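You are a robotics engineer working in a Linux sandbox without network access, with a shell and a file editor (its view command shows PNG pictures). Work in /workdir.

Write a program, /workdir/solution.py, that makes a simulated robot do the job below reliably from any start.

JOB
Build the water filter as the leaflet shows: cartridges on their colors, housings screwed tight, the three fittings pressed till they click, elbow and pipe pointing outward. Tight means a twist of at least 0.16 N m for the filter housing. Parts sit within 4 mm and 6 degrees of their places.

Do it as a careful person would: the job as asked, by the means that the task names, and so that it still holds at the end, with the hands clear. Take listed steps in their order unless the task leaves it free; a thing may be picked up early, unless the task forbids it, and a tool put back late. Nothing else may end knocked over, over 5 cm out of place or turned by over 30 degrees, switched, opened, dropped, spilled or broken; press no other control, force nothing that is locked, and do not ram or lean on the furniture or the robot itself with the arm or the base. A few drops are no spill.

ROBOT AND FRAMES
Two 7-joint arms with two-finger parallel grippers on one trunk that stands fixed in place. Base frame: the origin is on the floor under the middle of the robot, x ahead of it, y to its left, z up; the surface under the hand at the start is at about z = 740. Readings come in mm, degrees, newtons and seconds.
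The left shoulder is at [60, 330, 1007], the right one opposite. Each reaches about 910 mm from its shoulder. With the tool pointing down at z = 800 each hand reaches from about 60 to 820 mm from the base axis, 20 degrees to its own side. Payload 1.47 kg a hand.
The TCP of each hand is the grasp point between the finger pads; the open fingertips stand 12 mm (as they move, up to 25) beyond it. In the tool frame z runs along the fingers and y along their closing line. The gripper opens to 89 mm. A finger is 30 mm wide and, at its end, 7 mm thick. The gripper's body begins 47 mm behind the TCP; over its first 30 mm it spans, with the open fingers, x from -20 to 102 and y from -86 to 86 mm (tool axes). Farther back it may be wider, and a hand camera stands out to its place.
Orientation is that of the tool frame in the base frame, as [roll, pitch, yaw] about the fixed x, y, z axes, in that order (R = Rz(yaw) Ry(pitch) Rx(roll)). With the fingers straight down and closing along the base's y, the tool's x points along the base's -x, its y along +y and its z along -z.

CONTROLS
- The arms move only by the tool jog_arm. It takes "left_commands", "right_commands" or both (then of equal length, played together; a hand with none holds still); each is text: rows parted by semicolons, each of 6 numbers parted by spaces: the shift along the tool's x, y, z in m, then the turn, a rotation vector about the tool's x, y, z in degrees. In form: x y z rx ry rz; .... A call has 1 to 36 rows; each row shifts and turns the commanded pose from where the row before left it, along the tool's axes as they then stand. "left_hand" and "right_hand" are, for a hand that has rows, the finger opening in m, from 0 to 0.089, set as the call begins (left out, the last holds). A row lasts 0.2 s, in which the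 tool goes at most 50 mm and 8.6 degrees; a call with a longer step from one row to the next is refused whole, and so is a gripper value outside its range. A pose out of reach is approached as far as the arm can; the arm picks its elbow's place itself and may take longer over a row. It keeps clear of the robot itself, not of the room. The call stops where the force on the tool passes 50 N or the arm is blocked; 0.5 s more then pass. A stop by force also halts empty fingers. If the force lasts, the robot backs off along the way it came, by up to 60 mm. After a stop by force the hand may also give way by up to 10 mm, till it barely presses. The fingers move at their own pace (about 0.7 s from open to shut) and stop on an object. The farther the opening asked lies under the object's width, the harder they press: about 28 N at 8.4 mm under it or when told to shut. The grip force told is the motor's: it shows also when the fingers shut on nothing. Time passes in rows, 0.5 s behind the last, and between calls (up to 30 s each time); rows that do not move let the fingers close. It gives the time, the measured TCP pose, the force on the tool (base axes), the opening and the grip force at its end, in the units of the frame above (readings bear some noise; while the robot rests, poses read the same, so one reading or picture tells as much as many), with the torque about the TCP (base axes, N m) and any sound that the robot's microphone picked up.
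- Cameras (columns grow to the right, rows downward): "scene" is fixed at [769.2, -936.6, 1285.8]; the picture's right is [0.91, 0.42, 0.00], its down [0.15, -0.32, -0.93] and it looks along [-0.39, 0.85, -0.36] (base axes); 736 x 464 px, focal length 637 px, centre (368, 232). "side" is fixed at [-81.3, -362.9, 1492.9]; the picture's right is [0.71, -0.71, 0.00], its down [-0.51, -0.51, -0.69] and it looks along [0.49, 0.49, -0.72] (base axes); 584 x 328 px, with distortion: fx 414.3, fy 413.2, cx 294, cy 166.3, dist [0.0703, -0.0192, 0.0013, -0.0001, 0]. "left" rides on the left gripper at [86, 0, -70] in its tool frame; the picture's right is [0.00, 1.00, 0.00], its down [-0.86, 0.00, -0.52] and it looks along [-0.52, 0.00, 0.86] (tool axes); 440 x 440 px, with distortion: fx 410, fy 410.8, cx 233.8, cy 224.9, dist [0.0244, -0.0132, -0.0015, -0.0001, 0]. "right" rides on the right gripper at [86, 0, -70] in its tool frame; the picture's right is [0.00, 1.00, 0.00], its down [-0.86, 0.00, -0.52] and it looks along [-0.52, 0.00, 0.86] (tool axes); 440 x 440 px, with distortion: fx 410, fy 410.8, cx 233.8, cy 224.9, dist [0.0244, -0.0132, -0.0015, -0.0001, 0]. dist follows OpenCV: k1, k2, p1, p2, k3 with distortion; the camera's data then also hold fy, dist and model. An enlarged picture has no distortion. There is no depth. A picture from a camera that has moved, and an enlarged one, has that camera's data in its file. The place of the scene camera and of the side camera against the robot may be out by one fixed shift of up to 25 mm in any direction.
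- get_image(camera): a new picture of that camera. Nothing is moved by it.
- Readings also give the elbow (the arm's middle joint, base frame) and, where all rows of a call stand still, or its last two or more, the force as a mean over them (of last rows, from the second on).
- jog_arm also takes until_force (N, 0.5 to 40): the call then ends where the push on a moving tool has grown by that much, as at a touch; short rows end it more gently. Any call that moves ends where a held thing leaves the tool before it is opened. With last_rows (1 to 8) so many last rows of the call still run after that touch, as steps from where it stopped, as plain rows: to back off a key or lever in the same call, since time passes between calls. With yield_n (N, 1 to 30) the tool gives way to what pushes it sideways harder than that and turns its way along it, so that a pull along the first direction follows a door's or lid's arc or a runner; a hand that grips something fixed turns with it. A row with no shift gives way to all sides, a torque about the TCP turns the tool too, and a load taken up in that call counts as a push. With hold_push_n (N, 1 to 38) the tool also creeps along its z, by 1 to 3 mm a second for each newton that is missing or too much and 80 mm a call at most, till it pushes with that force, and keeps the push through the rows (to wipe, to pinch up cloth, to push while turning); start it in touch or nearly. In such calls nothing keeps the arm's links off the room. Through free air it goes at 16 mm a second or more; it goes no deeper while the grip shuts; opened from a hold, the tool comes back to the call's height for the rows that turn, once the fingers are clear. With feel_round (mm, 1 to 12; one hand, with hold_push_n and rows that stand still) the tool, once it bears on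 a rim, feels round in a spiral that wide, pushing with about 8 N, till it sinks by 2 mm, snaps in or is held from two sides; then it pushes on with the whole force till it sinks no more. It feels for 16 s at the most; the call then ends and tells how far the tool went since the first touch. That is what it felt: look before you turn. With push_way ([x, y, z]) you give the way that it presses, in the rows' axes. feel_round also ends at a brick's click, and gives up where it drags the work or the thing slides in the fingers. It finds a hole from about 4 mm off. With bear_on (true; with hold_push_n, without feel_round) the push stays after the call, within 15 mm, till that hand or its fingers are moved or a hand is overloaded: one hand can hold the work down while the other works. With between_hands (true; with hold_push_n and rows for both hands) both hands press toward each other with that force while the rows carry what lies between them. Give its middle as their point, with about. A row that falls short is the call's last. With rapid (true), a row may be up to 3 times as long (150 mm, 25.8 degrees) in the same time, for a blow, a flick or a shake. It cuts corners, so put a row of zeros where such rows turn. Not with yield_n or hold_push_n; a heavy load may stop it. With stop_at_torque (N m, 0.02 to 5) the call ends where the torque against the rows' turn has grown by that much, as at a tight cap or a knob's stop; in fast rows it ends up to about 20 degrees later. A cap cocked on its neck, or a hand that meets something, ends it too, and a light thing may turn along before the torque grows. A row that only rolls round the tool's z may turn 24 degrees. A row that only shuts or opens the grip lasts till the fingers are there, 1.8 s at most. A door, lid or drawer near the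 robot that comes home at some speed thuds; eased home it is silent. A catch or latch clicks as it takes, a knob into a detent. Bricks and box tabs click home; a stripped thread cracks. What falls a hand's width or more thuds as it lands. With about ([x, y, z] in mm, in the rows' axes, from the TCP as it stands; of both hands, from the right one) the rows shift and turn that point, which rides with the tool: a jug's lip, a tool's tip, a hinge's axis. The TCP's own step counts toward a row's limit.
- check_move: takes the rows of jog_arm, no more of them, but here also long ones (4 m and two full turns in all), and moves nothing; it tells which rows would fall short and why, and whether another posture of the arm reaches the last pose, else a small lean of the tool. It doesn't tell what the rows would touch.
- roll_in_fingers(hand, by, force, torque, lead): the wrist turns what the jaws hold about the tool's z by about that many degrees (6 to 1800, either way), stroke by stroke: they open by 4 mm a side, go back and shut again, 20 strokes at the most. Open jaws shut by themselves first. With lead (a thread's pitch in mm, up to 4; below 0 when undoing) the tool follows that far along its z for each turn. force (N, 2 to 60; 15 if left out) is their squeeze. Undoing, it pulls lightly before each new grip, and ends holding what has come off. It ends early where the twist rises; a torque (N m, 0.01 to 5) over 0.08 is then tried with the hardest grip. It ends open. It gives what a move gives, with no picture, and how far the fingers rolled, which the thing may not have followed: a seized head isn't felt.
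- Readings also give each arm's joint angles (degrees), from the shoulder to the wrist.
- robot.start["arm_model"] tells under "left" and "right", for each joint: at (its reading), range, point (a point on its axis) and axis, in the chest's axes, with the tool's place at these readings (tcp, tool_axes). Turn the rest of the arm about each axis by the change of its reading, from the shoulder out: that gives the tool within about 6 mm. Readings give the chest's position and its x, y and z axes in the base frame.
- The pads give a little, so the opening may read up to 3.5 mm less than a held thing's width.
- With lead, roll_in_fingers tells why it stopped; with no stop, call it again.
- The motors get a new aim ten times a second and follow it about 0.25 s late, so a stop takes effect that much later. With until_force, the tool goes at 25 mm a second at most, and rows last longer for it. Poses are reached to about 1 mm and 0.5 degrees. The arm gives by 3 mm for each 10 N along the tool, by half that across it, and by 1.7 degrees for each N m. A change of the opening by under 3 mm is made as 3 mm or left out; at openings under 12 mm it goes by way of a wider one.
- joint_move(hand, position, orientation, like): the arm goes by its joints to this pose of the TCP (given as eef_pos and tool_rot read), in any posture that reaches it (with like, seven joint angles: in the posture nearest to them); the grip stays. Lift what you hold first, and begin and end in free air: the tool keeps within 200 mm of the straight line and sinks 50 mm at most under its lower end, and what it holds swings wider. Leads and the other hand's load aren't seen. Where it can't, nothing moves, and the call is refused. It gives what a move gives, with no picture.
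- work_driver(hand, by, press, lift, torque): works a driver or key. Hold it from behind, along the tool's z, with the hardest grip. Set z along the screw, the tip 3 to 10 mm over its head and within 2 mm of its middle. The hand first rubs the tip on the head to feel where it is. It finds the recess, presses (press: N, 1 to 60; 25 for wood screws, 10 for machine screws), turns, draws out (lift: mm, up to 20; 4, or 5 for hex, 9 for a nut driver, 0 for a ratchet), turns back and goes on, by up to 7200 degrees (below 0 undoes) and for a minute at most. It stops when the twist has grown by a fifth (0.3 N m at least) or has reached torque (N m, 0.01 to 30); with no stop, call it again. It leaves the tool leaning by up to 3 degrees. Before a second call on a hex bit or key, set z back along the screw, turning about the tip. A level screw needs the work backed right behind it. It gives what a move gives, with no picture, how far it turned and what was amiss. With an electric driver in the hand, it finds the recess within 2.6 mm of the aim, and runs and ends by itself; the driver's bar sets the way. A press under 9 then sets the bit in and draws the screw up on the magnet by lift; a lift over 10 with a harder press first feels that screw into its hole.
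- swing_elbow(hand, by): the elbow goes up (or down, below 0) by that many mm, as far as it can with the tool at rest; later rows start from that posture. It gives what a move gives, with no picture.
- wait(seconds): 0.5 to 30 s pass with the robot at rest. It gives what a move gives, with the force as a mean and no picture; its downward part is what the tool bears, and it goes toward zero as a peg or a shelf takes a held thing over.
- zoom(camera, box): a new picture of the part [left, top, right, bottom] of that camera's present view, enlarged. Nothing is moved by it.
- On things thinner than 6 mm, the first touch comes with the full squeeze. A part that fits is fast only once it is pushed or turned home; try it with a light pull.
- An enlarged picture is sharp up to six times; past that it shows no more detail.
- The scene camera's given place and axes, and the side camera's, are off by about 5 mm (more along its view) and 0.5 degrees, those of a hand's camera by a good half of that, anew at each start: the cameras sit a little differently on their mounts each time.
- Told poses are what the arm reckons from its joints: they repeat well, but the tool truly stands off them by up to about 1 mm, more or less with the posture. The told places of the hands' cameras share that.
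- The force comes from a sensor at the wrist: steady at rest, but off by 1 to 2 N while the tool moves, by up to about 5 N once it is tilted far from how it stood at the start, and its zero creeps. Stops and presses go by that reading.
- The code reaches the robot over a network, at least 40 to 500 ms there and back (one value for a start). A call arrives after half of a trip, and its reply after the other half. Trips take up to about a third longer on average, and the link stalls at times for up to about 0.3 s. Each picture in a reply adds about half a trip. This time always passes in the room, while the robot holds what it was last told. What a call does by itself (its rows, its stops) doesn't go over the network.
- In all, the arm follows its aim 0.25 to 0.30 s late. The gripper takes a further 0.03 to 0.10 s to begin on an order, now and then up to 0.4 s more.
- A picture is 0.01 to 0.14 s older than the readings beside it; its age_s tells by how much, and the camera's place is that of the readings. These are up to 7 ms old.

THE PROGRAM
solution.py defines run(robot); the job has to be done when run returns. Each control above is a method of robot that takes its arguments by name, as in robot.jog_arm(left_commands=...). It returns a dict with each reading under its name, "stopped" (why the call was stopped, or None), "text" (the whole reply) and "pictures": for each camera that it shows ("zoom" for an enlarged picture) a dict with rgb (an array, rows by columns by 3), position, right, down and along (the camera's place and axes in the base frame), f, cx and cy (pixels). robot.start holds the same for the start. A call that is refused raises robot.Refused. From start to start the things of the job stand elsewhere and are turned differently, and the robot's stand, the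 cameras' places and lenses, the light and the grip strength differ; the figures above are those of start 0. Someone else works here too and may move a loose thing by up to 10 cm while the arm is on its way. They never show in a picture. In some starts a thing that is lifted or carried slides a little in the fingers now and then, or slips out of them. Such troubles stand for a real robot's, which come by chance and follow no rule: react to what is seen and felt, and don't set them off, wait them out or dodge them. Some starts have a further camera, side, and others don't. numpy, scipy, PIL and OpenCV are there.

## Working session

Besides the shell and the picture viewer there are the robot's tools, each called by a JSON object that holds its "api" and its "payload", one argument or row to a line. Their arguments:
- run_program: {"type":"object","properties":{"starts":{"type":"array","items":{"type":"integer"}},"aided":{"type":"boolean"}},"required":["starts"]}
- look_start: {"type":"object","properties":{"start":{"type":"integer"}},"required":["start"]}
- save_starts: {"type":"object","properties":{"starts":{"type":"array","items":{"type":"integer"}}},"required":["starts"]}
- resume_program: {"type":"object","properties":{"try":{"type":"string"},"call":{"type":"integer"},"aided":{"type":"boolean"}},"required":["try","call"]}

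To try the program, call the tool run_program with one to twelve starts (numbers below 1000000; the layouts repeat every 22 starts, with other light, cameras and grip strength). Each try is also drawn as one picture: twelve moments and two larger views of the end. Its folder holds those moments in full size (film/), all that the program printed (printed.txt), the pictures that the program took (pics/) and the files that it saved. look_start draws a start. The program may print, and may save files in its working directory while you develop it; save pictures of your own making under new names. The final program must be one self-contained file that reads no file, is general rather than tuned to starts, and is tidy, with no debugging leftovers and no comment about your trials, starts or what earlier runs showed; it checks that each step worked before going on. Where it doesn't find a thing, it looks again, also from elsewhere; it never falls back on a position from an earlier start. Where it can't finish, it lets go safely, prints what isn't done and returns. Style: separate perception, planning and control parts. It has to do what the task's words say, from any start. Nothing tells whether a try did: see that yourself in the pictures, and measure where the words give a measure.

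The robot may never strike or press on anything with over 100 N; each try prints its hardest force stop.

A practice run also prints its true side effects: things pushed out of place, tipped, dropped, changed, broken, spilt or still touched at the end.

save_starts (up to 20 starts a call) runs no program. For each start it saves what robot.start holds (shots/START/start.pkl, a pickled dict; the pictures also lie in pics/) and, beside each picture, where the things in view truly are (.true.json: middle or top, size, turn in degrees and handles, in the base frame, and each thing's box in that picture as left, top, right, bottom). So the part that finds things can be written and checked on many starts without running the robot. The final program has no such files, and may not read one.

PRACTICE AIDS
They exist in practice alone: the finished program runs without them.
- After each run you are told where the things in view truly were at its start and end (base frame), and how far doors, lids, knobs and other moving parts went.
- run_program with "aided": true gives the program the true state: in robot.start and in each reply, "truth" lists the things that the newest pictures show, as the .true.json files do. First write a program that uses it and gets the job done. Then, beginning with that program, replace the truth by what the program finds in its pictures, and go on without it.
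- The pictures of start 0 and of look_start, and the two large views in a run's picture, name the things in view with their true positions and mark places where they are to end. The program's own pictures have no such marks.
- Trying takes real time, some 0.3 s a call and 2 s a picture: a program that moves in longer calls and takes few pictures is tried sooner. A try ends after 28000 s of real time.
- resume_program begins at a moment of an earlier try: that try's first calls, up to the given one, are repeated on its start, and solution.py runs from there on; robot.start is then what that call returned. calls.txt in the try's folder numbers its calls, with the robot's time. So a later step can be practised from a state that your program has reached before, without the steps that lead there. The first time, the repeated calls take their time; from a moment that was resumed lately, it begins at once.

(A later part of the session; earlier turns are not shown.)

```bash
cd /workdir; sed -n 1,330p src/50_planning.py
```

```text
# =============================================================================
# Planning: grasps
# =============================================================================

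PAD_HALF = 16.0         # half of a finger's width
FLOOR_GAP = 1.5         # left between a fingertip and what it reaches down to


@dataclass(eq=False)
class Grasp:
    pose: np.ndarray    # of the tool, in the part's frame
    width: float
    cost: float = 0.0
    play: float = 7.0   # how far each open finger stands from the part

    @property
    def opening(self):
        return min(round(self.width + 2 * self.play), FULL_OPENING) if self.width else 0

    @property
    def tilt(self):
        return angle_between(self.pose[:3, 2], -Z)


def tip_frame(tilt, depth, height, flip):
    """The tool's axes at the fingertips, for a hand that leans from a part's axis toward its +x.

    The pads reach `depth` past the axis and come down to `height` on it.
    """
    sine, cosine = np.sin(np.radians(tilt)), np.cos(np.radians(tilt))
    return (shift(PAD_HALF * cosine - depth, 0, height + PAD_HALF * sine) @ turn(Y, tilt)
            @ FINGERS_DOWN @ turn(Z, 180 * flip))


@lru_cache(maxsize=None)
def skin(kind):
    return np.vstack([solid.surface(1.5) for solid in kind.shape.solids])


def pinch(kind, frame, weighed=False):
    """The grasp that the pads make when they close from this tip frame; None if it is unsound.

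    It costs more the less of the part the pads touch, and, if weighed, the farther out that hangs.
    """
    local = apply(inverse(frame), skin(kind))
    between = local[(np.abs(local[:, 0]) < PAD_HALF + 1.5) & (local[:, 2] < 1.5) & (local[:, 2] > -40)]
    if not len(between):
        return None
    low, high = between[:, 1].min(), between[:, 1].max()
    held = between[(np.abs(between[:, 0]) < PAD_HALF - 2.5) & (between[:, 2] < -2.5)]
    sides = [held[np.abs(held[:, 1] - end) < 0.15][:, ::2] for end in (low, high)]
    if not (len(sides[0]) and len(sides[1])) or high - low > FULL_OPENING - 12:
        return None
    skew = distance.cdist(*(thinned(side, 60) for side in sides)).min() / (high - low)
    span = max(np.linalg.norm(np.ptp(side, axis=0)) for side in sides)
    if skew > 0.13 or span < 3:
        return None
    pose = frame @ shift(0, (low + high) / 2, -fingertip(high - low))
    lever = np.linalg.norm(apply(inverse(frame), kind.shape.middle)[::2] - sides[0].mean(0))
    return Grasp(pose, high - low, 1.5 * ramp(span, 18, 3) + 4 * skew + weighed * min(0.5 * lever / span, 3))


def grasps(world, kind, pose):
    """Ways to hold a part, cheapest first, each with the part's poses in which it may be used."""
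    flipped = shift(0, 0, kind.length) @ UPTURNED
    found = []
    for part in [pose] + [pose @ flipped] * kind.reversible:
        up = part[2, :3]
        if kind.round and abs(up[2]) < 0.75:
            part = part @ turn(Z, heading(up))
        if up[2] > 0.75:
            found += standing_grasps(kind, part, np.eye(4))
        elif up[2] > -0.75:
            found += lying_grasps(world, kind, part)
        elif not kind.reversible:
            found += standing_grasps(kind, part, flipped)
    found = [(replace(grasp, play=play, cost=grasp.cost + extra), poses) for grasp, poses in found
             if grasp for play, extra in ((7.0, 0), (3.5, 1.5))]
    return sorted(found, key=lambda entry: entry[0].cost)


def standing_grasps(kind, pose, top):
    turns = [turn(Z, angle) for angle in range(0, 360, 15)]
    found = []
    for tilt, height in itertools.product((0, 15, 30, 45, 60), kind.holds):
        depth = PAD_HALF * np.cos(np.radians(tilt)) + 10 * np.sin(np.radians(tilt))
        for side in [np.eye(4)] if kind.round else turns:
            grasp = pinch(kind, top @ side @ tip_frame(tilt, depth, height, 0))
            if grasp:
                grasp.cost += tilt / 25 + 0.15 * kind.holds.index(height)
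                poses = [pose @ way for way in turns] if kind.round else [pose]
                found += [(replace(grasp, pose=grasp.pose @ turn(Z, flip)), poses)
                          for flip in ((0, 180) if tilt else (0,))]
    return found


def lying_grasps(world, kind, pose):
    """Grasps across a lying part, and as a last resort from end to end."""
    above = turn(Z, heading(pose[2, :3]))
    ways = [(tilt, height, np.eye(4), abs(tilt - 45) / 40)
            for tilt in (45, 38, 52, 30, 60, 70, 90) for height in kind.holds]
    ways += [(90, height, np.eye(4), 3) for height in np.arange(-12, kind.length - 15, 14)]
    ways += [(90, kind.length / 2 - PAD_HALF, turn(Z, 90) @ shift(aside, 0, 0), 2 + abs(aside) / 10)
             for aside in (0, 9, -9)]
    found = []
    for tilt, height, twist, price in ways:
        depth = PAD_HALF * np.cos(np.radians(tilt)) + 14 * np.sin(np.radians(tilt))
        grasp = pinch(kind, above @ tip_frame(tilt, depth, height, 0) @ twist)
        width, middle = (grasp.width, grasp.pose[:3, 3]) if grasp else (24, np.zeros(3))
        for _ in range(2):
            frame = above @ tip_frame(tilt, depth, height, 0) @ twist
            centred = pose @ frame @ shift(0, apply(inverse(frame), middle)[1], 0)
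            tips = apply(centred, [(x, y * (width / 2 + reach), 0) for x in (-PAD_HALF, 0, PAD_HALF)
                                   for y in (-1, 1) for reach in (0, 7, 14)])
            depth -= max(0, (world.floor(tips, kind) + FLOOR_GAP - tips[:, 2]).max())
        grasp = pinch(kind, above @ tip_frame(tilt, depth, height, 0) @ twist, weighed=True)
        if grasp:
            grasp.cost += price
            found += [(replace(grasp, pose=grasp.pose @ turn(Z, flip)), [pose]) for flip in (0, 180)]
    return found


def presses(kind):
    """Ways to push a fitting home: shut fingers on its top, or for the pipe pads on its shoulder."""
    found = []
    for tilt, side, flip in itertools.product((0, 10, 20, 30, 40, 50, 60), range(0, 360, 15), (0, 1)):
        cosine = np.cos(np.radians(tilt))
        if kind is PIPE and tilt >= 30:
            frame, width = tip_frame(tilt, 2 * PAD_HALF * cosine - 1, 40, flip), 9.6
        elif kind is not PIPE and tilt <= 30 and (tilt or not flip):
            frame, width = tip_frame(tilt, PAD_HALF * cosine * (2 if tilt else 1), kind.length, flip), 0
        else:
            continue
        found.append(Grasp(turn(Z, side) @ frame @ shift(0, 0, -fingertip(width)), width,
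                           abs(tilt - 40 * (kind is PIPE)) / 20, play=5.0))
    return found


# =============================================================================
# Planning: free room, reach and routes
# =============================================================================

APPROACH = 60.0         # the empty hand comes this far along its own axis
ROUTE_GAP = 22.0        # kept between a travelling hand and everything else
SAG = 25.0              # how far a carried part may slide down in the fingers unnoticed
ROBOT_BODY = [Box((-135, -45, 0), (-45, 45, 1500)), Box((-200, -120, 1450), (100, 120, 1900))]


class Room:
    """What an arm has to keep clear of."""

    SIDE, BACK = 560.0, 560.0       # how far beyond the board's middle there is sure to be no wall
    SIGHT = 45.0                    # clearances are told up to this size

    def __init__(self, world, but=(), more=()):
        self.solids = [*ROBOT_BODY, *more]
        self.limit, self.table_edge = np.array([1000.0, 700.0]), 0.0
        for thing in world.things(but):
            slab = shift(0, 0, -2 * (thing.kind in (BOARD, BASE)))
            self.solids += [thing.solids[0].moved(slab), *thing.solids[1:]]
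        if world.board.pose is not None:
            self.limit = np.maximum(world.board.pose[:2, 3] + (self.BACK, self.SIDE), 620)
            self.table_edge = world.board.pose[0, 3] - BOARD_HALF[1]
        if world.leaflet.pose is None:
            edge = 540 if world.board.pose is None else world.board.pose[0, 3] + BOARD_HALF[1] + 30
            self.solids.append(Box((edge, -450, TABLE_TOP), (1100, 450, 1005)))

    def clearance(self, points):
        """For each set of points, its least distance from anything; level tops count 2 mm lower."""
        gap = np.minimum(points[..., 2].min(1) - TABLE_TOP + 2, (self.limit - points[..., :2].max(1)).min(1))
        return np.minimum(gap, least_distance(self.solids, points, self.SIGHT))


def least_distance(solids, points, sight):
    centres = (points.min(1) + points.max(1)) / 2
    radii = np.linalg.norm(points.max(1) - centres, axis=1)
    gap = np.full(len(points), sight)
    for solid in solids:
        near = (solid.distance(centres) < radii + gap) & (gap > 0)
        if near.any():
            gap[near] = np.minimum(gap[near], solid.distance(points[near]).min(1))
    return gap


def posture_costs(chain, room, joints):
    """A price for each posture that grows as joints near their limits and links near things."""
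    links = chain.link_points(joints)
    tools = chain.forward(joints)[0]
    gap = np.minimum.reduce([links[..., 2].min(1) - TABLE_TOP,
                             (room.limit - links[..., :2].max(1)).min(1),
                             least_distance(room.solids, links[:, 2:], 120.0)]) - chain.LINK_RADIUS
    column = np.stack([np.tile(chain.shoulder - k * 70 * Z, (len(joints), 1)) for k in range(4)], 1)
    hand = apply(tools, [(0, 0, -20), (0, 0, -100), (70, 0, -80), (0, 0, -190)])
    own = np.concatenate([column, links[:, :6]], 1)
    gap = np.minimum(gap, np.linalg.norm(hand[:, :, None] - own[:, None], axis=3).min((1, 2)) - 115)
    spare = chain.spare(joints)
    return np.where((gap > 8) & (spare > 3), 2 * ramp(gap, 45, 8) + 1.5 * ramp(spare, 20, 3), np.inf)


def solve_postures(chain, room, tools, also):
    """Postures for the tool poses from which the poses in `also` can be reached too, with prices."""
    joints, costs = np.zeros((len(tools), 7)), np.full(len(tools), np.inf)
    wrists = tools[:, :3, 3] - 250 * tools[:, :3, 2] - chain.shoulder
    for swivel in (0, 45, -45):
        todo = np.flatnonzero((costs > 1.5) & (np.linalg.norm(wrists, axis=1) < 800))
        if not len(todo):
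            break
        found, reached = chain.postures(tools[todo], swivel)
        todo, found = todo[reached], found[reached]
        if not len(todo):
            continue
        price = posture_costs(chain, room, found)
        farther = tools[todo].copy()
        farther[:, :3, 3] += 12 * unit(wrists[todo])
        for poses in (farther, *(poses[todo] for poses in also)):
            near, reached = chain.follow(found, poses)
            jump = np.degrees(np.abs(near - found).max(1))
            price = np.maximum(price, np.where(reached & (jump < 50), ramp(jump, 25, 50)
                                               + posture_costs(chain, room, near), np.inf))
        price += abs(swivel) / 90
        better = price < costs[todo]
        joints[todo[better]], costs[todo[better]] = found[better], price[better]
    return joints, costs


def route(chain, room, start, goal, opening, load=None):
    """Postures between which the arm can swing by its joints from start to goal, or None."""
    hand = np.vstack([thinned(points, 150) for points in hand_points(round(opening))])
    body = hand if load is None else np.vstack([hand, thinned(load, 120)])
    sag = np.outer((np.arange(len(body)) >= len(hand)) * (np.arange(len(body)) % 2), SAG * Z)
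    stops = np.vstack([start, goal, waypoints(chain, start), waypoints(chain, goal)])
    ends = np.isfinite(posture_costs(chain, room, stops))
    tools = chain.forward(stops)[0]
    lengths = (distance.cdist(stops, stops, "chebyshev") + 0.3
               + distance.cdist(tools[:, :3, 3], tools[:, :3, 3]) / 300)
    if load is not None:
        lengths += 3 * ramp(tools[:, 0, 3], room.table_edge + 60, room.table_edge)

    def is_clear(one, other):
        count = int(np.degrees(np.abs(stops[other] - stops[one]).max()) / 2.5) + 3
        joints = np.linspace(stops[one], stops[other], count)
        poses = chain.forward(joints)[0]
        places, points = poses[:, :3, 3], apply(poses, body) - sag
        bulge = np.linalg.norm(places - np.linspace(places[0], places[-1], count), axis=1).max()
        if bulge > 170 or places[:, 2].min() < places[[0, -1], 2].min() - 40:
            return False
        gap, wanted = room.clearance(points), np.full(count, ROUTE_GAP)
        for end, stop in ((0, one), (-1, other)):
            if stop < 2:
                moved = np.linalg.norm(points - points[end], axis=2).max(1)
                wanted = np.minimum(wanted, gap[end] - 1 + 0.1 * moved)
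        safe = np.isfinite(posture_costs(chain, room, joints))
        return (gap >= wanted).all() and safe[0 if ends[one] else count // 3:].all()

    frontier, before = [(0.0, 0.0, 0, None)], {}
    while frontier and 1 not in before:
        _, length, stop, parent = heapq.heappop(frontier)
        if stop not in before and (parent is None or is_clear(parent, stop)):
            before[stop] = parent
            for other in np.flatnonzero(ends):
                total = length + lengths[stop, other]
                heapq.heappush(frontier, (total + lengths[other, 1] * (other != 1), total, other, stop))
    if 1 not in before:
        return None
    path = [1]
    while before[path[0]]:
        path.insert(0, before[path[0]])
    return stops[path]


def waypoints(chain, joints):
    """Postures above this one, and plain ones with the fingers down, by which to leave it."""
    tool = chain.forward(joints)[0][0]
    inward = unit((chain.shoulder - tool[:3, 3]) * (1, 1, 0))
    raised = np.array([shift(height * (Z + lean * inward)) @ tool
                       for height, lean in ((35, 0), (70, 0), (120, 0), (190, 0), (70, 0.7), (150, 0.7), (260, 0.5))])
    found, reached = chain.follow(np.tile(joints, (len(raised), 1)), raised, rounds=12)
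    plain = np.tile(np.radians([0, -15, 0, 115, 0, 80, 0]), (2, 1))
    plain[:, 0] = np.arctan2(-inward[1], -inward[0]) * chain.axes[0, 2]
    plain[:, 6] = joints[6]
    plain[1, 1:6] = (plain[1, 1:6] + found[-1, 1:6]) / 2
    plain[1, 0] = (plain[1, 0] + found[-1, 0]) / 2
    return np.vstack([found[reached], plain])


# =============================================================================
# Planning: moving a part
# =============================================================================

LIFT = 45.0             # a part is raised this far before it travels
HOVER = 35.0            # and comes to a halt this far over what it goes into
ANY_HEADING = tuple(range(-165, 181, 15))
SHOVE = 50.0            # a hemmed-in part is pushed this far
FAIR_COST = 7.0         # a move that costs less needs no second thought


@dataclass(eq=False)
class Target:
    """Where a part is to be set down."""
    pose: np.ndarray
    entry: float = 0.0          # how deep it goes into or over something on the base
    slack: float = 6.0          # how far short of the pose it may come to rest
    overshoot: float = 6.0      # how far past the pose the hand feels for the bottom
    headings: tuple = ()        # the turns about the vertical to choose from, if the heading is free


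@dataclass(eq=False)
class Reach:
    """A posture in which an arm holds a part, that stands in this pose, with this grasp."""
    arm: "Arm"
    grasp: Grasp
    pose: np.ndarray
    joints: np.ndarray
    cost: float

    @property
    def tool(self):
        return self.pose @ self.grasp.pose

    def posture(self, tool):
        """The joint angles for a tool pose nearby."""
        return self.arm.chain.follow(self.joints, tool[None])[0][0]


@dataclass(eq=False)
class Move:
    pick: Reach
    place: Reach
    target: Target
```

```bash
cd /workdir; sed -n 330,580p src/50_planning.py; cat dev/debug.py dev/resume.py dev/lib.py dev/lg.sh dev/lq.sh
```

```text
    target: Target

    @property
    def cost(self):
        travel = np.abs(self.pick.joints - self.place.joints).max()
        travel += np.abs(self.pick.joints - self.pick.arm.joints).max()
        return self.pick.grasp.cost + self.pick.cost + self.place.cost + 0.12 * travel


class Planner:
    """Finds which arm can take a part how, and put it where."""

    def __init__(self, world, arms):
        self.world, self.arms = world, arms
        self.active = None          # the arm that is over the table; the other one is parked
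        self.failed = []            # (arm, tool pose) that went wrong and isn't tried again

    def room(self, arm, but=(), parked=True):
        other = next(other for other in self.arms if other is not arm)
        return Room(self.world, but, other.chain.solids(other.parking if parked else other.joints))

    def lookout(self, point, reach, slant, azimuths):
        """The handiest arm and posture in which a camera looks at the point, or None."""
        sights = [np.sin(np.radians(slant)) * level(azimuth) + np.cos(np.radians(slant)) * Z for azimuth in azimuths]
        tools = np.array([camera_tool(point + reach * sight, -sight, level(roll))
                          for sight in sights for roll in range(0, 360, 30)])
        gaps = Room(self.world).clearance(apply(tools, np.vstack(hand_points(round(FULL_OPENING)))))
        tools, found = tools[gaps > 30], []
        for arm in self.arms if len(tools) else ():
            joints, costs = solve_postures(arm.chain, self.room(arm), tools, ())
            costs += 0.3 * np.abs(joints - arm.joints).max(1) + (arm is not self.active)
            found += [(costs.min(), arm, joints[costs.argmin()])] * bool(costs.min() < np.inf)
        return min(found, key=lambda entry: entry[0])[1:] if found else None

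    def reaches(self, thing, options, lift, arms=None, touching=False):
        """Those of the (grasp, part's pose) options that the arms can take up and leave again."""
        costs = self.hand_costs(thing, options, lift, touching)
        options = [option for option, cost in zip(options, costs) if cost < np.inf]
        if not options:
            return []
        tools = np.array([pose @ grasp.pose for grasp, pose in options])
        also = (tools @ shift(0, 0, -APPROACH), shift(0, 0, lift) @ tools)
        found = []
        for arm in arms or self.arms:
            joints, prices = solve_postures(arm.chain, self.room(arm, (thing,)), tools, also)
            prices += costs[costs < np.inf] + 0.4 * (arm is not self.active)
            for failed_arm, tool in self.failed:
                prices += 4 * (failed_arm is arm) * (np.abs(tools - tool) < [0.3, 0.3, 0.3, 25]).all((1, 2))
            found += [Reach(arm, grasp, pose, posture, price)
                      for (grasp, pose), posture, price in zip(options, joints, prices) if price < np.inf]
        return found

    def hand_costs(self, thing, options, lift, touching=False):
        """A price for each option that grows as the hand comes near things."""
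        room, costs = Room(self.world, (thing,)), np.zeros(len(options))
        own = {grasp: fits_round(thing.kind, grasp, touching) for grasp in {grasp for grasp, _ in options}}
        costs += [0 if own[grasp] else np.inf for grasp, _ in options]
        tools = np.array([pose @ grasp.pose for grasp, pose in options])
        sizes = [(round(grasp.width), grasp.opening) for grasp, _ in options]
        for size in set(sizes):
            shut, opened = hand_points(size[0]), hand_points(size[1])
            stages = [(opened, 0, 0), (shut, 0, 0), (opened, APPROACH / 3, 0), (opened, APPROACH, 0),
                      (shut, 0, lift / 3), (shut, 0, lift)]
            for (tips, body), back, up in stages:
                for points, least, ample in ((tips, 3.0, 9.0), (body, 7.0, 25.0)):
                    todo = np.flatnonzero([size == other for other in sizes] & (costs < np.inf))
                    if len(todo):
                        gap = room.clearance(apply(shift(0, 0, up) @ tools[todo] @ shift(0, 0, -back), points))
                        costs[todo] = np.maximum(costs[todo], np.where(gap < least, np.inf,
                                                                       2 * ramp(gap, ample, least)))
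        return costs

    def places(self, thing, grasps_, target, arms=None):
        """The reaches with which the part, held with one of these grasps, gets to the target."""
        shape = thing.kind.shape
        centre = apply(target.pose, shape.middle * (abs(target.pose[2, 2]) < 0.5))
        headings = target.headings or (ANY_HEADING if thing.kind.round else (0,))
        poses = np.array([turn(Z, angle, centre) @ target.pose for angle in headings])
        if target.headings:
            poses = poses[self.stands_free(thing, poses, target.entry)]
        options = [(grasp, pose) for grasp in grasps_ for pose in poses]
        reaches = self.reaches(thing, options, target.entry + HOVER, arms) if options else []
        for reach in reaches if target.entry else ():
            reach.cost += 3 * (not in_sight(shift(0, 0, target.entry + HOVER) @ reach.tool, reach.pose[:3, 3]))
        return reaches

    def stands_free(self, thing, poses, entry):
        """For each pose, whether the part keeps clear of all but what it stands on."""
        points = apply(poses, thing.kind.shape.points)
        points[..., 2] = np.maximum(points[..., 2], points[..., 2].min() + entry + 12)
        return Room(self.world, (thing,)).clearance(points) > 10

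    def move(self, thing, pose, target):
        """The best way to bring the part from this pose to the target in one grip, or None."""
        best, ways = None, grasps(self.world, thing.kind, pose)
        while ways and (best is None or ways[0][0].cost + 1.2 < best.cost):
            count = max(1, 96 // len(ways[0][1]))
            batch, ways = ways[:count], ways[count:]
            picks = self.reaches(thing, [(grasp, part) for grasp, parts in batch for part in parts], LIFT)
            usable = sorted({pick.grasp for pick in picks}, key=lambda grasp: grasp.cost)
            while usable and (best is None or usable[0].cost + 1.2 < best.cost):
                count = 6 if target.headings or thing.kind.round else 96
                places, usable = self.places(thing, usable[:count], target), usable[count:]
                moves = [Move(pick, place, target) for pick in picks for place in places
                         if pick.grasp is place.grasp and pick.arm is place.arm]
                best = min(moves + [best] * bool(best), key=lambda move: move.cost, default=None)
        return best

    def plan(self, thing, goal):
        """The next move on the part's way to the goal: straight there, or to where it is regripped."""
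        direct = self.arrival(thing, thing.pose, goal)
        if direct and direct.cost < FAIR_COST:
            return direct
        fallback = None
        for target in self.stopovers(thing, goal.pose[:3, 3]):
            first = self.move(thing, thing.pose, target)
            second = first and self.arrival(thing, first.place.pose, goal)
            if second:
                return direct if direct and direct.cost < max(first.cost, second.cost) + 2 else first
            fallback = fallback or first
        return direct or fallback

    def arrival(self, thing, pose, goal):
        """The best move to the goal; a fitting may get there askew, as it can be turned on its pin."""
        move = self.move(thing, pose, goal)
        if thing.kind.round or move and move.cost < FAIR_COST - 2:
            return move
        headings = ANY_HEADING
        while len(headings) > 12:
            askew = self.move(thing, pose, replace(goal, headings=headings))
            if askew is None or move and move.cost < askew.cost + 2:
                break
            if self.aligning(thing, askew.place.pose, goal.pose):
                return askew
            stuck = heading((inverse(goal.pose) @ askew.place.pose)[:3, 0])
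            headings = tuple(angle for angle in headings if abs(wrap(angle - stuck)) > 35)
        return move

    def stopovers(self, thing, toward):
        """Places on the board where the part may be set down, standing ones first."""
        kind, spots = thing.kind, self.free_spots(thing, toward)
        poses = [shift(spot) for spot in spots if kind is not PIPE]
        poses += [self.world.settled(kind, shift(spot - apply(rest, kind.shape.middle)) @ rest)
                  for spot in spots[:4] for rest in kind.rests if abs(rest[2, 2]) < 0.5]
        return [Target(pose, headings=ANY_HEADING) for pose in poses]

    def pressing(self, thing):
        """The best reach for pushing a fitting home, or None."""
        reaches = self.reaches(thing, [(grasp, thing.pose) for grasp in presses(thing.kind)], 0, touching=True)
        return min(reaches, key=lambda reach: reach.cost + reach.grasp.cost, default=None)

    def shoving(self, thing):
        """The reach from which shut fingers push a hemmed-in part into the open, and their way; or None."""
        points, middle, board = thing.points, thing.middle, self.world.board
        others = self.world.solids(but=(thing,))
        best = np.inf, None
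        for angle in range(0, 360, 15):
            way = level(angle)
            gaps = least_distance(others, points + np.outer((0, 0.2, 0.5, 1), SHOVE * way)[:, None], 40.0)
            end = apply(inverse(board.pose), middle + SHOVE * way)
            if gaps.min() < gaps[0] - 1 or gaps[-1] < 12 or end[1] < 30 - BOARD_HALF[1]:
                continue
            frame = shift(middle) @ turn(Z, angle - 90)
            local = apply(inverse(frame), points)
            frame = frame @ shift(0, local[np.abs(local[:, 0]) < PAD_HALF + 4, 1].min() - 18, 0)
            under = apply(frame, [(x, y, 0) for x in (-20, 0, 20) for y in np.arange(-11, SHOVE + 11, 6)])
            frame[2, 3] = self.world.floor(under, thing.kind).max() + 2 * FLOOR_GAP
            if frame[2, 3] > points[:, 2].max() - 6:
                continue
            tools = [frame @ FINGERS_DOWN @ turn(Z, flip) @ shift(0, 0, -fingertip(0)) for flip in (0, 180)]
            for reach in self.reaches(thing, [(Grasp(inverse(thing.pose) @ tool, 0), thing.pose) for tool in tools], 0):
                cost = (reach.cost + self.hand_costs(thing, [(reach.grasp, shift(SHOVE * way) @ thing.pose)], 0)[0]
                        - gaps[-1] / 10 - 2 * abs(way @ thing.pose[:3, 2]))
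                best = min(best, (cost, (reach, SHOVE * way)), key=lambda entry: entry[0])
        return best[1]

    def turning(self, thing, pose, angle):
        """The reach from which a mounted part in this pose is best turned about its axis, and how
        far (at most by the angle, anticlockwise from above); None if no hand can do it."""
        widest = 2 * thing.kind.shape.solids[0].radius
        ways = [way for way in grasps(self.world, thing.kind, pose)
                if thing.kind is not HOUSING or way[0].width > 0.9 * widest]
        best = np.inf, None
        while ways and ways[0][0].cost + 1.2 < best[0]:
            count = max(1, 96 // len(ways[0][1]))
            batch, ways = ways[:count], ways[count:]
            reaches = self.reaches(thing, [(grasp, part) for grasp, parts in batch for part in parts], 0)
            for reach, free in zip(reaches, self.sweeps(thing, reaches, angle)):
                cost = reach.cost + reach.grasp.cost + 4 * (1 - free / angle)
                if abs(free) >= min(abs(angle), 25) and cost < best[0]:
                    best = cost, (reach, free)
        return best[1]

    def aligning(self, thing, pose, goal):
        """The same for the turn that gives a fitting on its pin the goal's heading, past nothing in its way."""
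        angle = wrap(heading(goal[:3, 0]) - heading(pose[:3, 0])) or 0.1
        passed = np.array([turn(Z, part, pose[:3, 3]) @ pose for part in np.linspace(0, angle, 19)])
        if abs(angle) > 45 and not self.stands_free(thing, passed, PIN_HEIGHT)[2:].all():
            angle -= 360 * np.sign(angle)
        return self.turning(thing, pose, angle)

    def sweeps(self, thing, reaches, angle):
        """For each reach, how much of this turn about the part's axis the open hand can make."""
        free, hands_room = np.zeros(len(reaches)), Room(self.world, (thing,))
        for arm in self.arms:
            going = np.flatnonzero([reach.arm is arm for reach in reaches])
            joints, room = np.array([reaches[k].joints for k in going]), self.room(arm, (thing,))
            for part in np.linspace(0, angle, int(np.ceil(abs(angle) / 10)) + 1)[1:]:
                if not len(going):
                    break
                tools = np.array([turn(Z, part, reaches[k].pose[:3, 3]) @ reaches[k].tool for k in going])
                joints, fine = arm.chain.follow(joints, tools)
                fine &= np.isfinite(posture_costs(arm.chain, room, joints)) & (arm.chain.spare(joints) > 8)
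                for opening in {reaches[k].grasp.opening for k in going}:
                    alike = np.array([reaches[k].grasp.opening == opening for k in going])
                    for points, least in zip(hand_points(opening), (3.0, 6.0)):
                        fine[alike] &= hands_room.clearance(apply(tools[alike], points)) > least
                going, joints = going[fine], joints[fine]
                free[going] = part
        return free

    def free_spots(self, thing, toward, count=7):
        """Clear places on the board, near the way from the part to a point and in easy reach."""
        board = self.world.board.pose
        spots = apply(board, [(x, y, 0) for x in range(-375, 376, 25) for y in range(-125, 126, 25)])
        others = self.world.solids(but=(thing,))
        gap = least_distance(others, (spots + 12 * Z)[:, None], 110.0)
        stretch = np.min([np.abs(np.linalg.norm((spots - arm.chain.shoulder)[:, :2], axis=1) - 480)
                          for arm in self.arms], axis=0)
        detour = np.linalg.norm(spots - thing.middle, axis=1) + np.linalg.norm(spots - toward, axis=1)
        costs = np.where(gap > 48, detour / 200 + stretch / 100 - gap / 25, np.inf)
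        chosen = []
        while len(chosen) < count and costs.min() < np.inf:
            chosen.append(spots[costs.argmin()])
            costs[np.linalg.norm(spots - chosen[-1], axis=1) < 85] = np.inf
        return chosen


def fits_round(kind, grasp, touching):
    """Whether the hand gets to the grasp without meeting the part anywhere but with its pads."""
    for opening, back in ((grasp.opening, 0), (grasp.opening, APPROACH / 3), (round(grasp.width), 0)):
        tips, body = hand_points(opening)
        tool = grasp.pose @ shift(0, 0, -back)
        shut = opening < grasp.opening or not opening
        for points, least in ((tips, -2.0 if shut or touching else 2.0), (body, 2.5 if shut else 4.0)):
            if min(solid.distance(apply(tool, points)).min() for solid in kind.shape.solids) < least:
                return False
    return True

# ---- development instrumentation (not part of the final program)
import pickle as _pickle, time as _time, traceback as _tb
np.set_printoptions(precision=1, suppress=True, linewidth=200)
SHOTS=[]; STATE={'job':None,'tag':'','n':0,'truth':None,'sum':[],'after':None}; _LOG=open('log.txt','w')
def _t(): return f"[{STATE['n']}|{STATE['job'].rig.reading.get('time_s',0):.0f}]"
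def log(*a): print(_t(),*a,file=_LOG,flush=True)
def note(s): STATE['sum'].append(s)
_call=Rig.call
def _logged_call(self,control,**a):
    try: r=_call(self,control,**a)
    except Refusal as e: log('   REFUSED',str(e)[:150]); note('ref'); raise
    STATE['n']+=1
    if r.get('truth') is not None: STATE['truth']=r['truth']
    hand=a.get('hand') or ('left' if 'left_commands' in a else 'right' if 'right_commands' in a else None)
    if r.get('heard'): note(str(r['heard']))
    if hand and (control!='joint_move' or r.get('stopped') or r.get('heard')):
        arm=self.arms[hand=='right']; opts={k:v for k,v in a.items() if not k.endswith('commands') and k not in('hand','push_way','position','orientation','like')}
        ex={k:v for k,v in r.items() if not k.startswith(('left','right','chest','text','pictures','truth','time','stopped ')) and v is not None}
        log('   .',control[:4],opts,arm.pose[:3,3],'F',arm.force,'M',arm.torque.round(2).tolist(),'o',arm.opening,str(ex)[:330].replace("the force on the tool changed by as much as was asked; the commanded pose now lies ","TOUCH "))
    elif r.get('heard'): log('   heard',r['heard'])
    if STATE['after']: STATE['after'](self,control,a,r)
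    return r
Rig.call=_logged_call
_look=Arm.look
def _logged_look(self,*a):
    v=_look(self,*a); w=STATE['job'].world
    SHOTS.append(dict(n=STATE['n'],tag=STATE['tag'],hand=self.hand,rgb=cv2.imencode('.png',v.rgb)[1],focal=v.focal,centre=v.centre,tool=v.tool,opening=v.opening,correction=self.camera.correction,grey=self.camera.grey,
        world=[(t.kind.name,t.pose,t.mounted) for t in (w.board,w.holder,w.leaflet,w.base,*w.parts)],truth=STATE['truth'],load=self.load and w.parts.index(self.load)))
    return v
Arm.look=_logged_look
def _near(kind,pose):
    tr=[t for t in STATE['truth'] or [] if all(w in t['name'] for w in kind.name.split())]
    if not tr or pose is None: return ''
    m=apply(pose,kind.shape.middle); t=min(tr,key=lambda t:np.linalg.norm(m-t['centre']))
    return f"true{t['centre']} tilt{t.get('tilt')} yaw{t.get('yaw')}"
def _step(a,b,kind):
    if a is None or b is None: return ''
    d=difference(b,a,kind.shape.middle); return f"d{d[:3]} r{np.degrees(d[3:])}"
_track=track
def track(world,thing,views):
    r,p=_track(world,thing,views); log('  track',thing.kind.name,f'{r:.2f}',apply(p,thing.kind.shape.middle),_step(thing.pose,p,thing.kind),_near(thing.kind,p)); return r,p
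_track_mounted=track_mounted
def track_mounted(world,thing,seat,views):
    r,p=_track_mounted(world,thing,seat,views); log('  mounted',thing.kind.name,f'{r:.2f}',apply(p,thing.kind.shape.middle),_step(seat,p,thing.kind),f'head{heading(p[:3,0]):.1f}',_near(thing.kind,p)); return r,p
_detect=detect
def detect(world,thing,views,search):
    t0=_time.process_time(); r,p=_detect(world,thing,views,search); log('  detect',thing.kind.name,f'{r:.2f}',None if p is None else (apply(p,thing.kind.shape.middle),p[2,:3].round(2).tolist()),f'{_time.process_time()-t0:.0f}s'); return r,p
_fit_held=fit_held
def fit_held(kind,pose,view,*a,**k):
    p=_fit_held(kind,pose,view,*a,**k); T=inverse(view.tool); log('  held',kind.name,f'{edge_support(kind.shape,p,[view])[0]:.2f}',apply(p,kind.shape.middle),'in tool',_step(T@pose,T@p,kind),_near(kind,p))
    if mismatch(kind,pose,p)>3: note(f'slid{mismatch(kind,pose,p):.0f}')
    return p
def _wrap(cls,name,describe,short=None):
    f=getattr(cls,name)
    def g(self,*a,**k):
        old=STATE['tag']; STATE['tag']=name; log(name.upper(),describe(*a,**k))
        if short: note(short(*a,**k))
        try: return f(self,*a,**k)
        except Setback as e:
            if not hasattr(e,'told'): log('SETBACK',e); e.told=True; note(f"<<{STATE['n']}:{str(e)[:60]}>>")
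            raise
        finally: STATE['tag']=old
    setattr(cls,name,g)
def _reach(r): return f"{r.arm.hand} tilt{r.grasp.tilt:.0f} w{r.grasp.width:.0f} h{r.grasp.pose[2,3]:.0f} play{r.grasp.play} c{r.cost:.1f} at{r.tool[:3,3]} z{r.tool[:3,2].round(2).tolist()} q{np.degrees(r.joints).round().astype(int)}"
def _to(m): return '' if m.target.entry and not m.target.headings else '~' if m.target.entry else '>S' if m.target.pose[2,2]>.5 else '>L'
_wrap(Hands,'carry',lambda th,m:f"{th.kind.name} {_to(m)} cost {m.cost:.1f}",lambda th,m:f"{th.kind.name[:3]}{_to(m)}{m.pick.arm.hand[0].upper()}{m.pick.grasp.tilt:.0f}")
_wrap(Hands,'approach',lambda th,r,*a,**k:_reach(r))
_wrap(Hands,'place',lambda r,t,*a,**k:_reach(r))
_wrap(Hands,'_lower',lambda a,p,t,search:'',None)
for _n in ('screw','press','align'): _wrap(Hands,_n,lambda th,*a,**k:th.kind.name,lambda th,*a,_n=_n,**k:_n[:3].upper())
_wrap(Hands,'shove',lambda th,r,w:f'{th.kind.name} {w}',lambda *a:'SHOVE'); _wrap(Hands,'put_aside',lambda a:'',lambda a:'ASIDE'); _wrap(Scout,'review',lambda:'',lambda:'REVIEW')
_wrap(Scout,'locate',lambda th,*a,**k:th.kind.name,lambda th,*a,**k:'LOC-'+th.kind.name[:3])
_wrap(Job,'advance',lambda s:s.kind.name); _wrap(Job,'prepare',lambda:'')
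_low=Hands._lower
def _lower(self,arm,pose,target,search):
    ok=_low(self,arm,pose,target,search); m=arm.pose[2,3]-(pose@arm.grasp.pose)[2,3]; log('  lowered',ok,f'missing {m:.1f}')
    if not ok: note(f'miss{m:.0f}')
    return ok
Hands._lower=_lower
_tig=Hands._tighten
def _tighten(self,*a):
    d,t=_tig(self,*a); log('  stroke',f'{d:.0f} {t:.2f}')
    if t>.1: note(f"{STATE['job'].steps[0].part.wound-d:.0f}/{t:.2f}")
    return d,t
Hands._tighten=_tighten
_colours=socket_colours
def socket_colours(*a):
    c=_colours(*a); log('colours',c)
    if c!=('white','black','orange'): note(str(c))
    return c
def run(robot):
    t0=_time.time(); job=STATE['job']=Job(robot)
    try: job.build()
    except Exception: print(_tb.format_exc()[-1200:])
    finally:
        _pickle.dump(SHOTS,open('shots.pkl','wb')); log('END real',round(_time.time()-t0),'cpu',round(_time.process_time()),'pics',len(SHOTS))
        print(' '.join(STATE['sum']),f'| real {_time.time()-t0:.0f} cpu {_time.process_time():.0f}')
def restore(robot,run,n):
    "the job as it stood at the picture nearest to call n of that run"
    job=STATE['job']=Job(robot); S=_pickle.load(open(f'/workdir/runs/{run}/shots.pkl','rb')); d=min(S,key=lambda d:abs(d['n']-n)); w=job.world
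    for t,(name,pose,m) in zip((w.board,w.holder,w.leaflet,w.base,*w.parts),d['world']): t.pose,t.mounted=pose,m
    for arm in job.rig.arms:
        e=[e for e in S if e['hand']==arm.hand][-1]; arm.camera.correction,arm.camera.grey=e['correction'],e['grey']
        if e['correction'][:3,3].any()==0:
            vs=[View(dict(rgb=cv2.imdecode(e['rgb'],1),f=e['focal'],cx=e['centre'][0]+.5,cy=e['centre'][1]+.5),arm.camera,e['tool'],e['opening']) for e in S if e['hand']==arm.hand and e['n']<27]
            calibrate(arm.camera,vs)
    return job
import glob,os,sys
def source(names=None):
    fs=sorted(glob.glob('/workdir/src/*.py'))
    if names: fs=[f for f in fs if os.path.basename(f)[:2] in names]
    return ''.join(open(f).read() for f in fs)
def load(g,names=None):
    import types
    for f in sorted(glob.glob('/workdir/src/*.py')):
        if names and os.path.basename(f)[:2] not in names: continue
        exec(compile(open(f).read(),f,'exec'),g)
if __name__=='__main__':
    s=source()
    for e in sys.argv[1:]: s+='\n'+open(e).read()
    open('/workdir/solution.py','w').write(s.rstrip('\n')+'\n'); compile(s,'solution.py','exec'); print(len(s.splitlines()),'lines')
#!/bin/bash
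# usage: lg.sh run_dir from_call to_call
grep '^\[' runs/$1/log.txt | awk -F'[][|]' -v a=$2 -v b=$3 '$2>=a && $2<=b' | sed -e "s/'stopped': //; s/stopped in row//; s/ (left hand)//; s/ (right hand)//; s/'until_force'/uf/; s/'left_hand'/L/; s/'right_hand'/R/; s/00000000[0-9]*//; s/99999999[0-9]*//; s/  */ /g; s/\[ /[/g" | cut -c1-${4:-230}
#!/bin/bash
# usage: lq.sh run from to [width]   (log without the calls)
bash dev/lg.sh $1 $2 $3 ${4:-170} | grep -v '\] \. \|ADVANCE\|_LOWER\|stroke' | sed -E 's/\.0([],])/\1/g'
```

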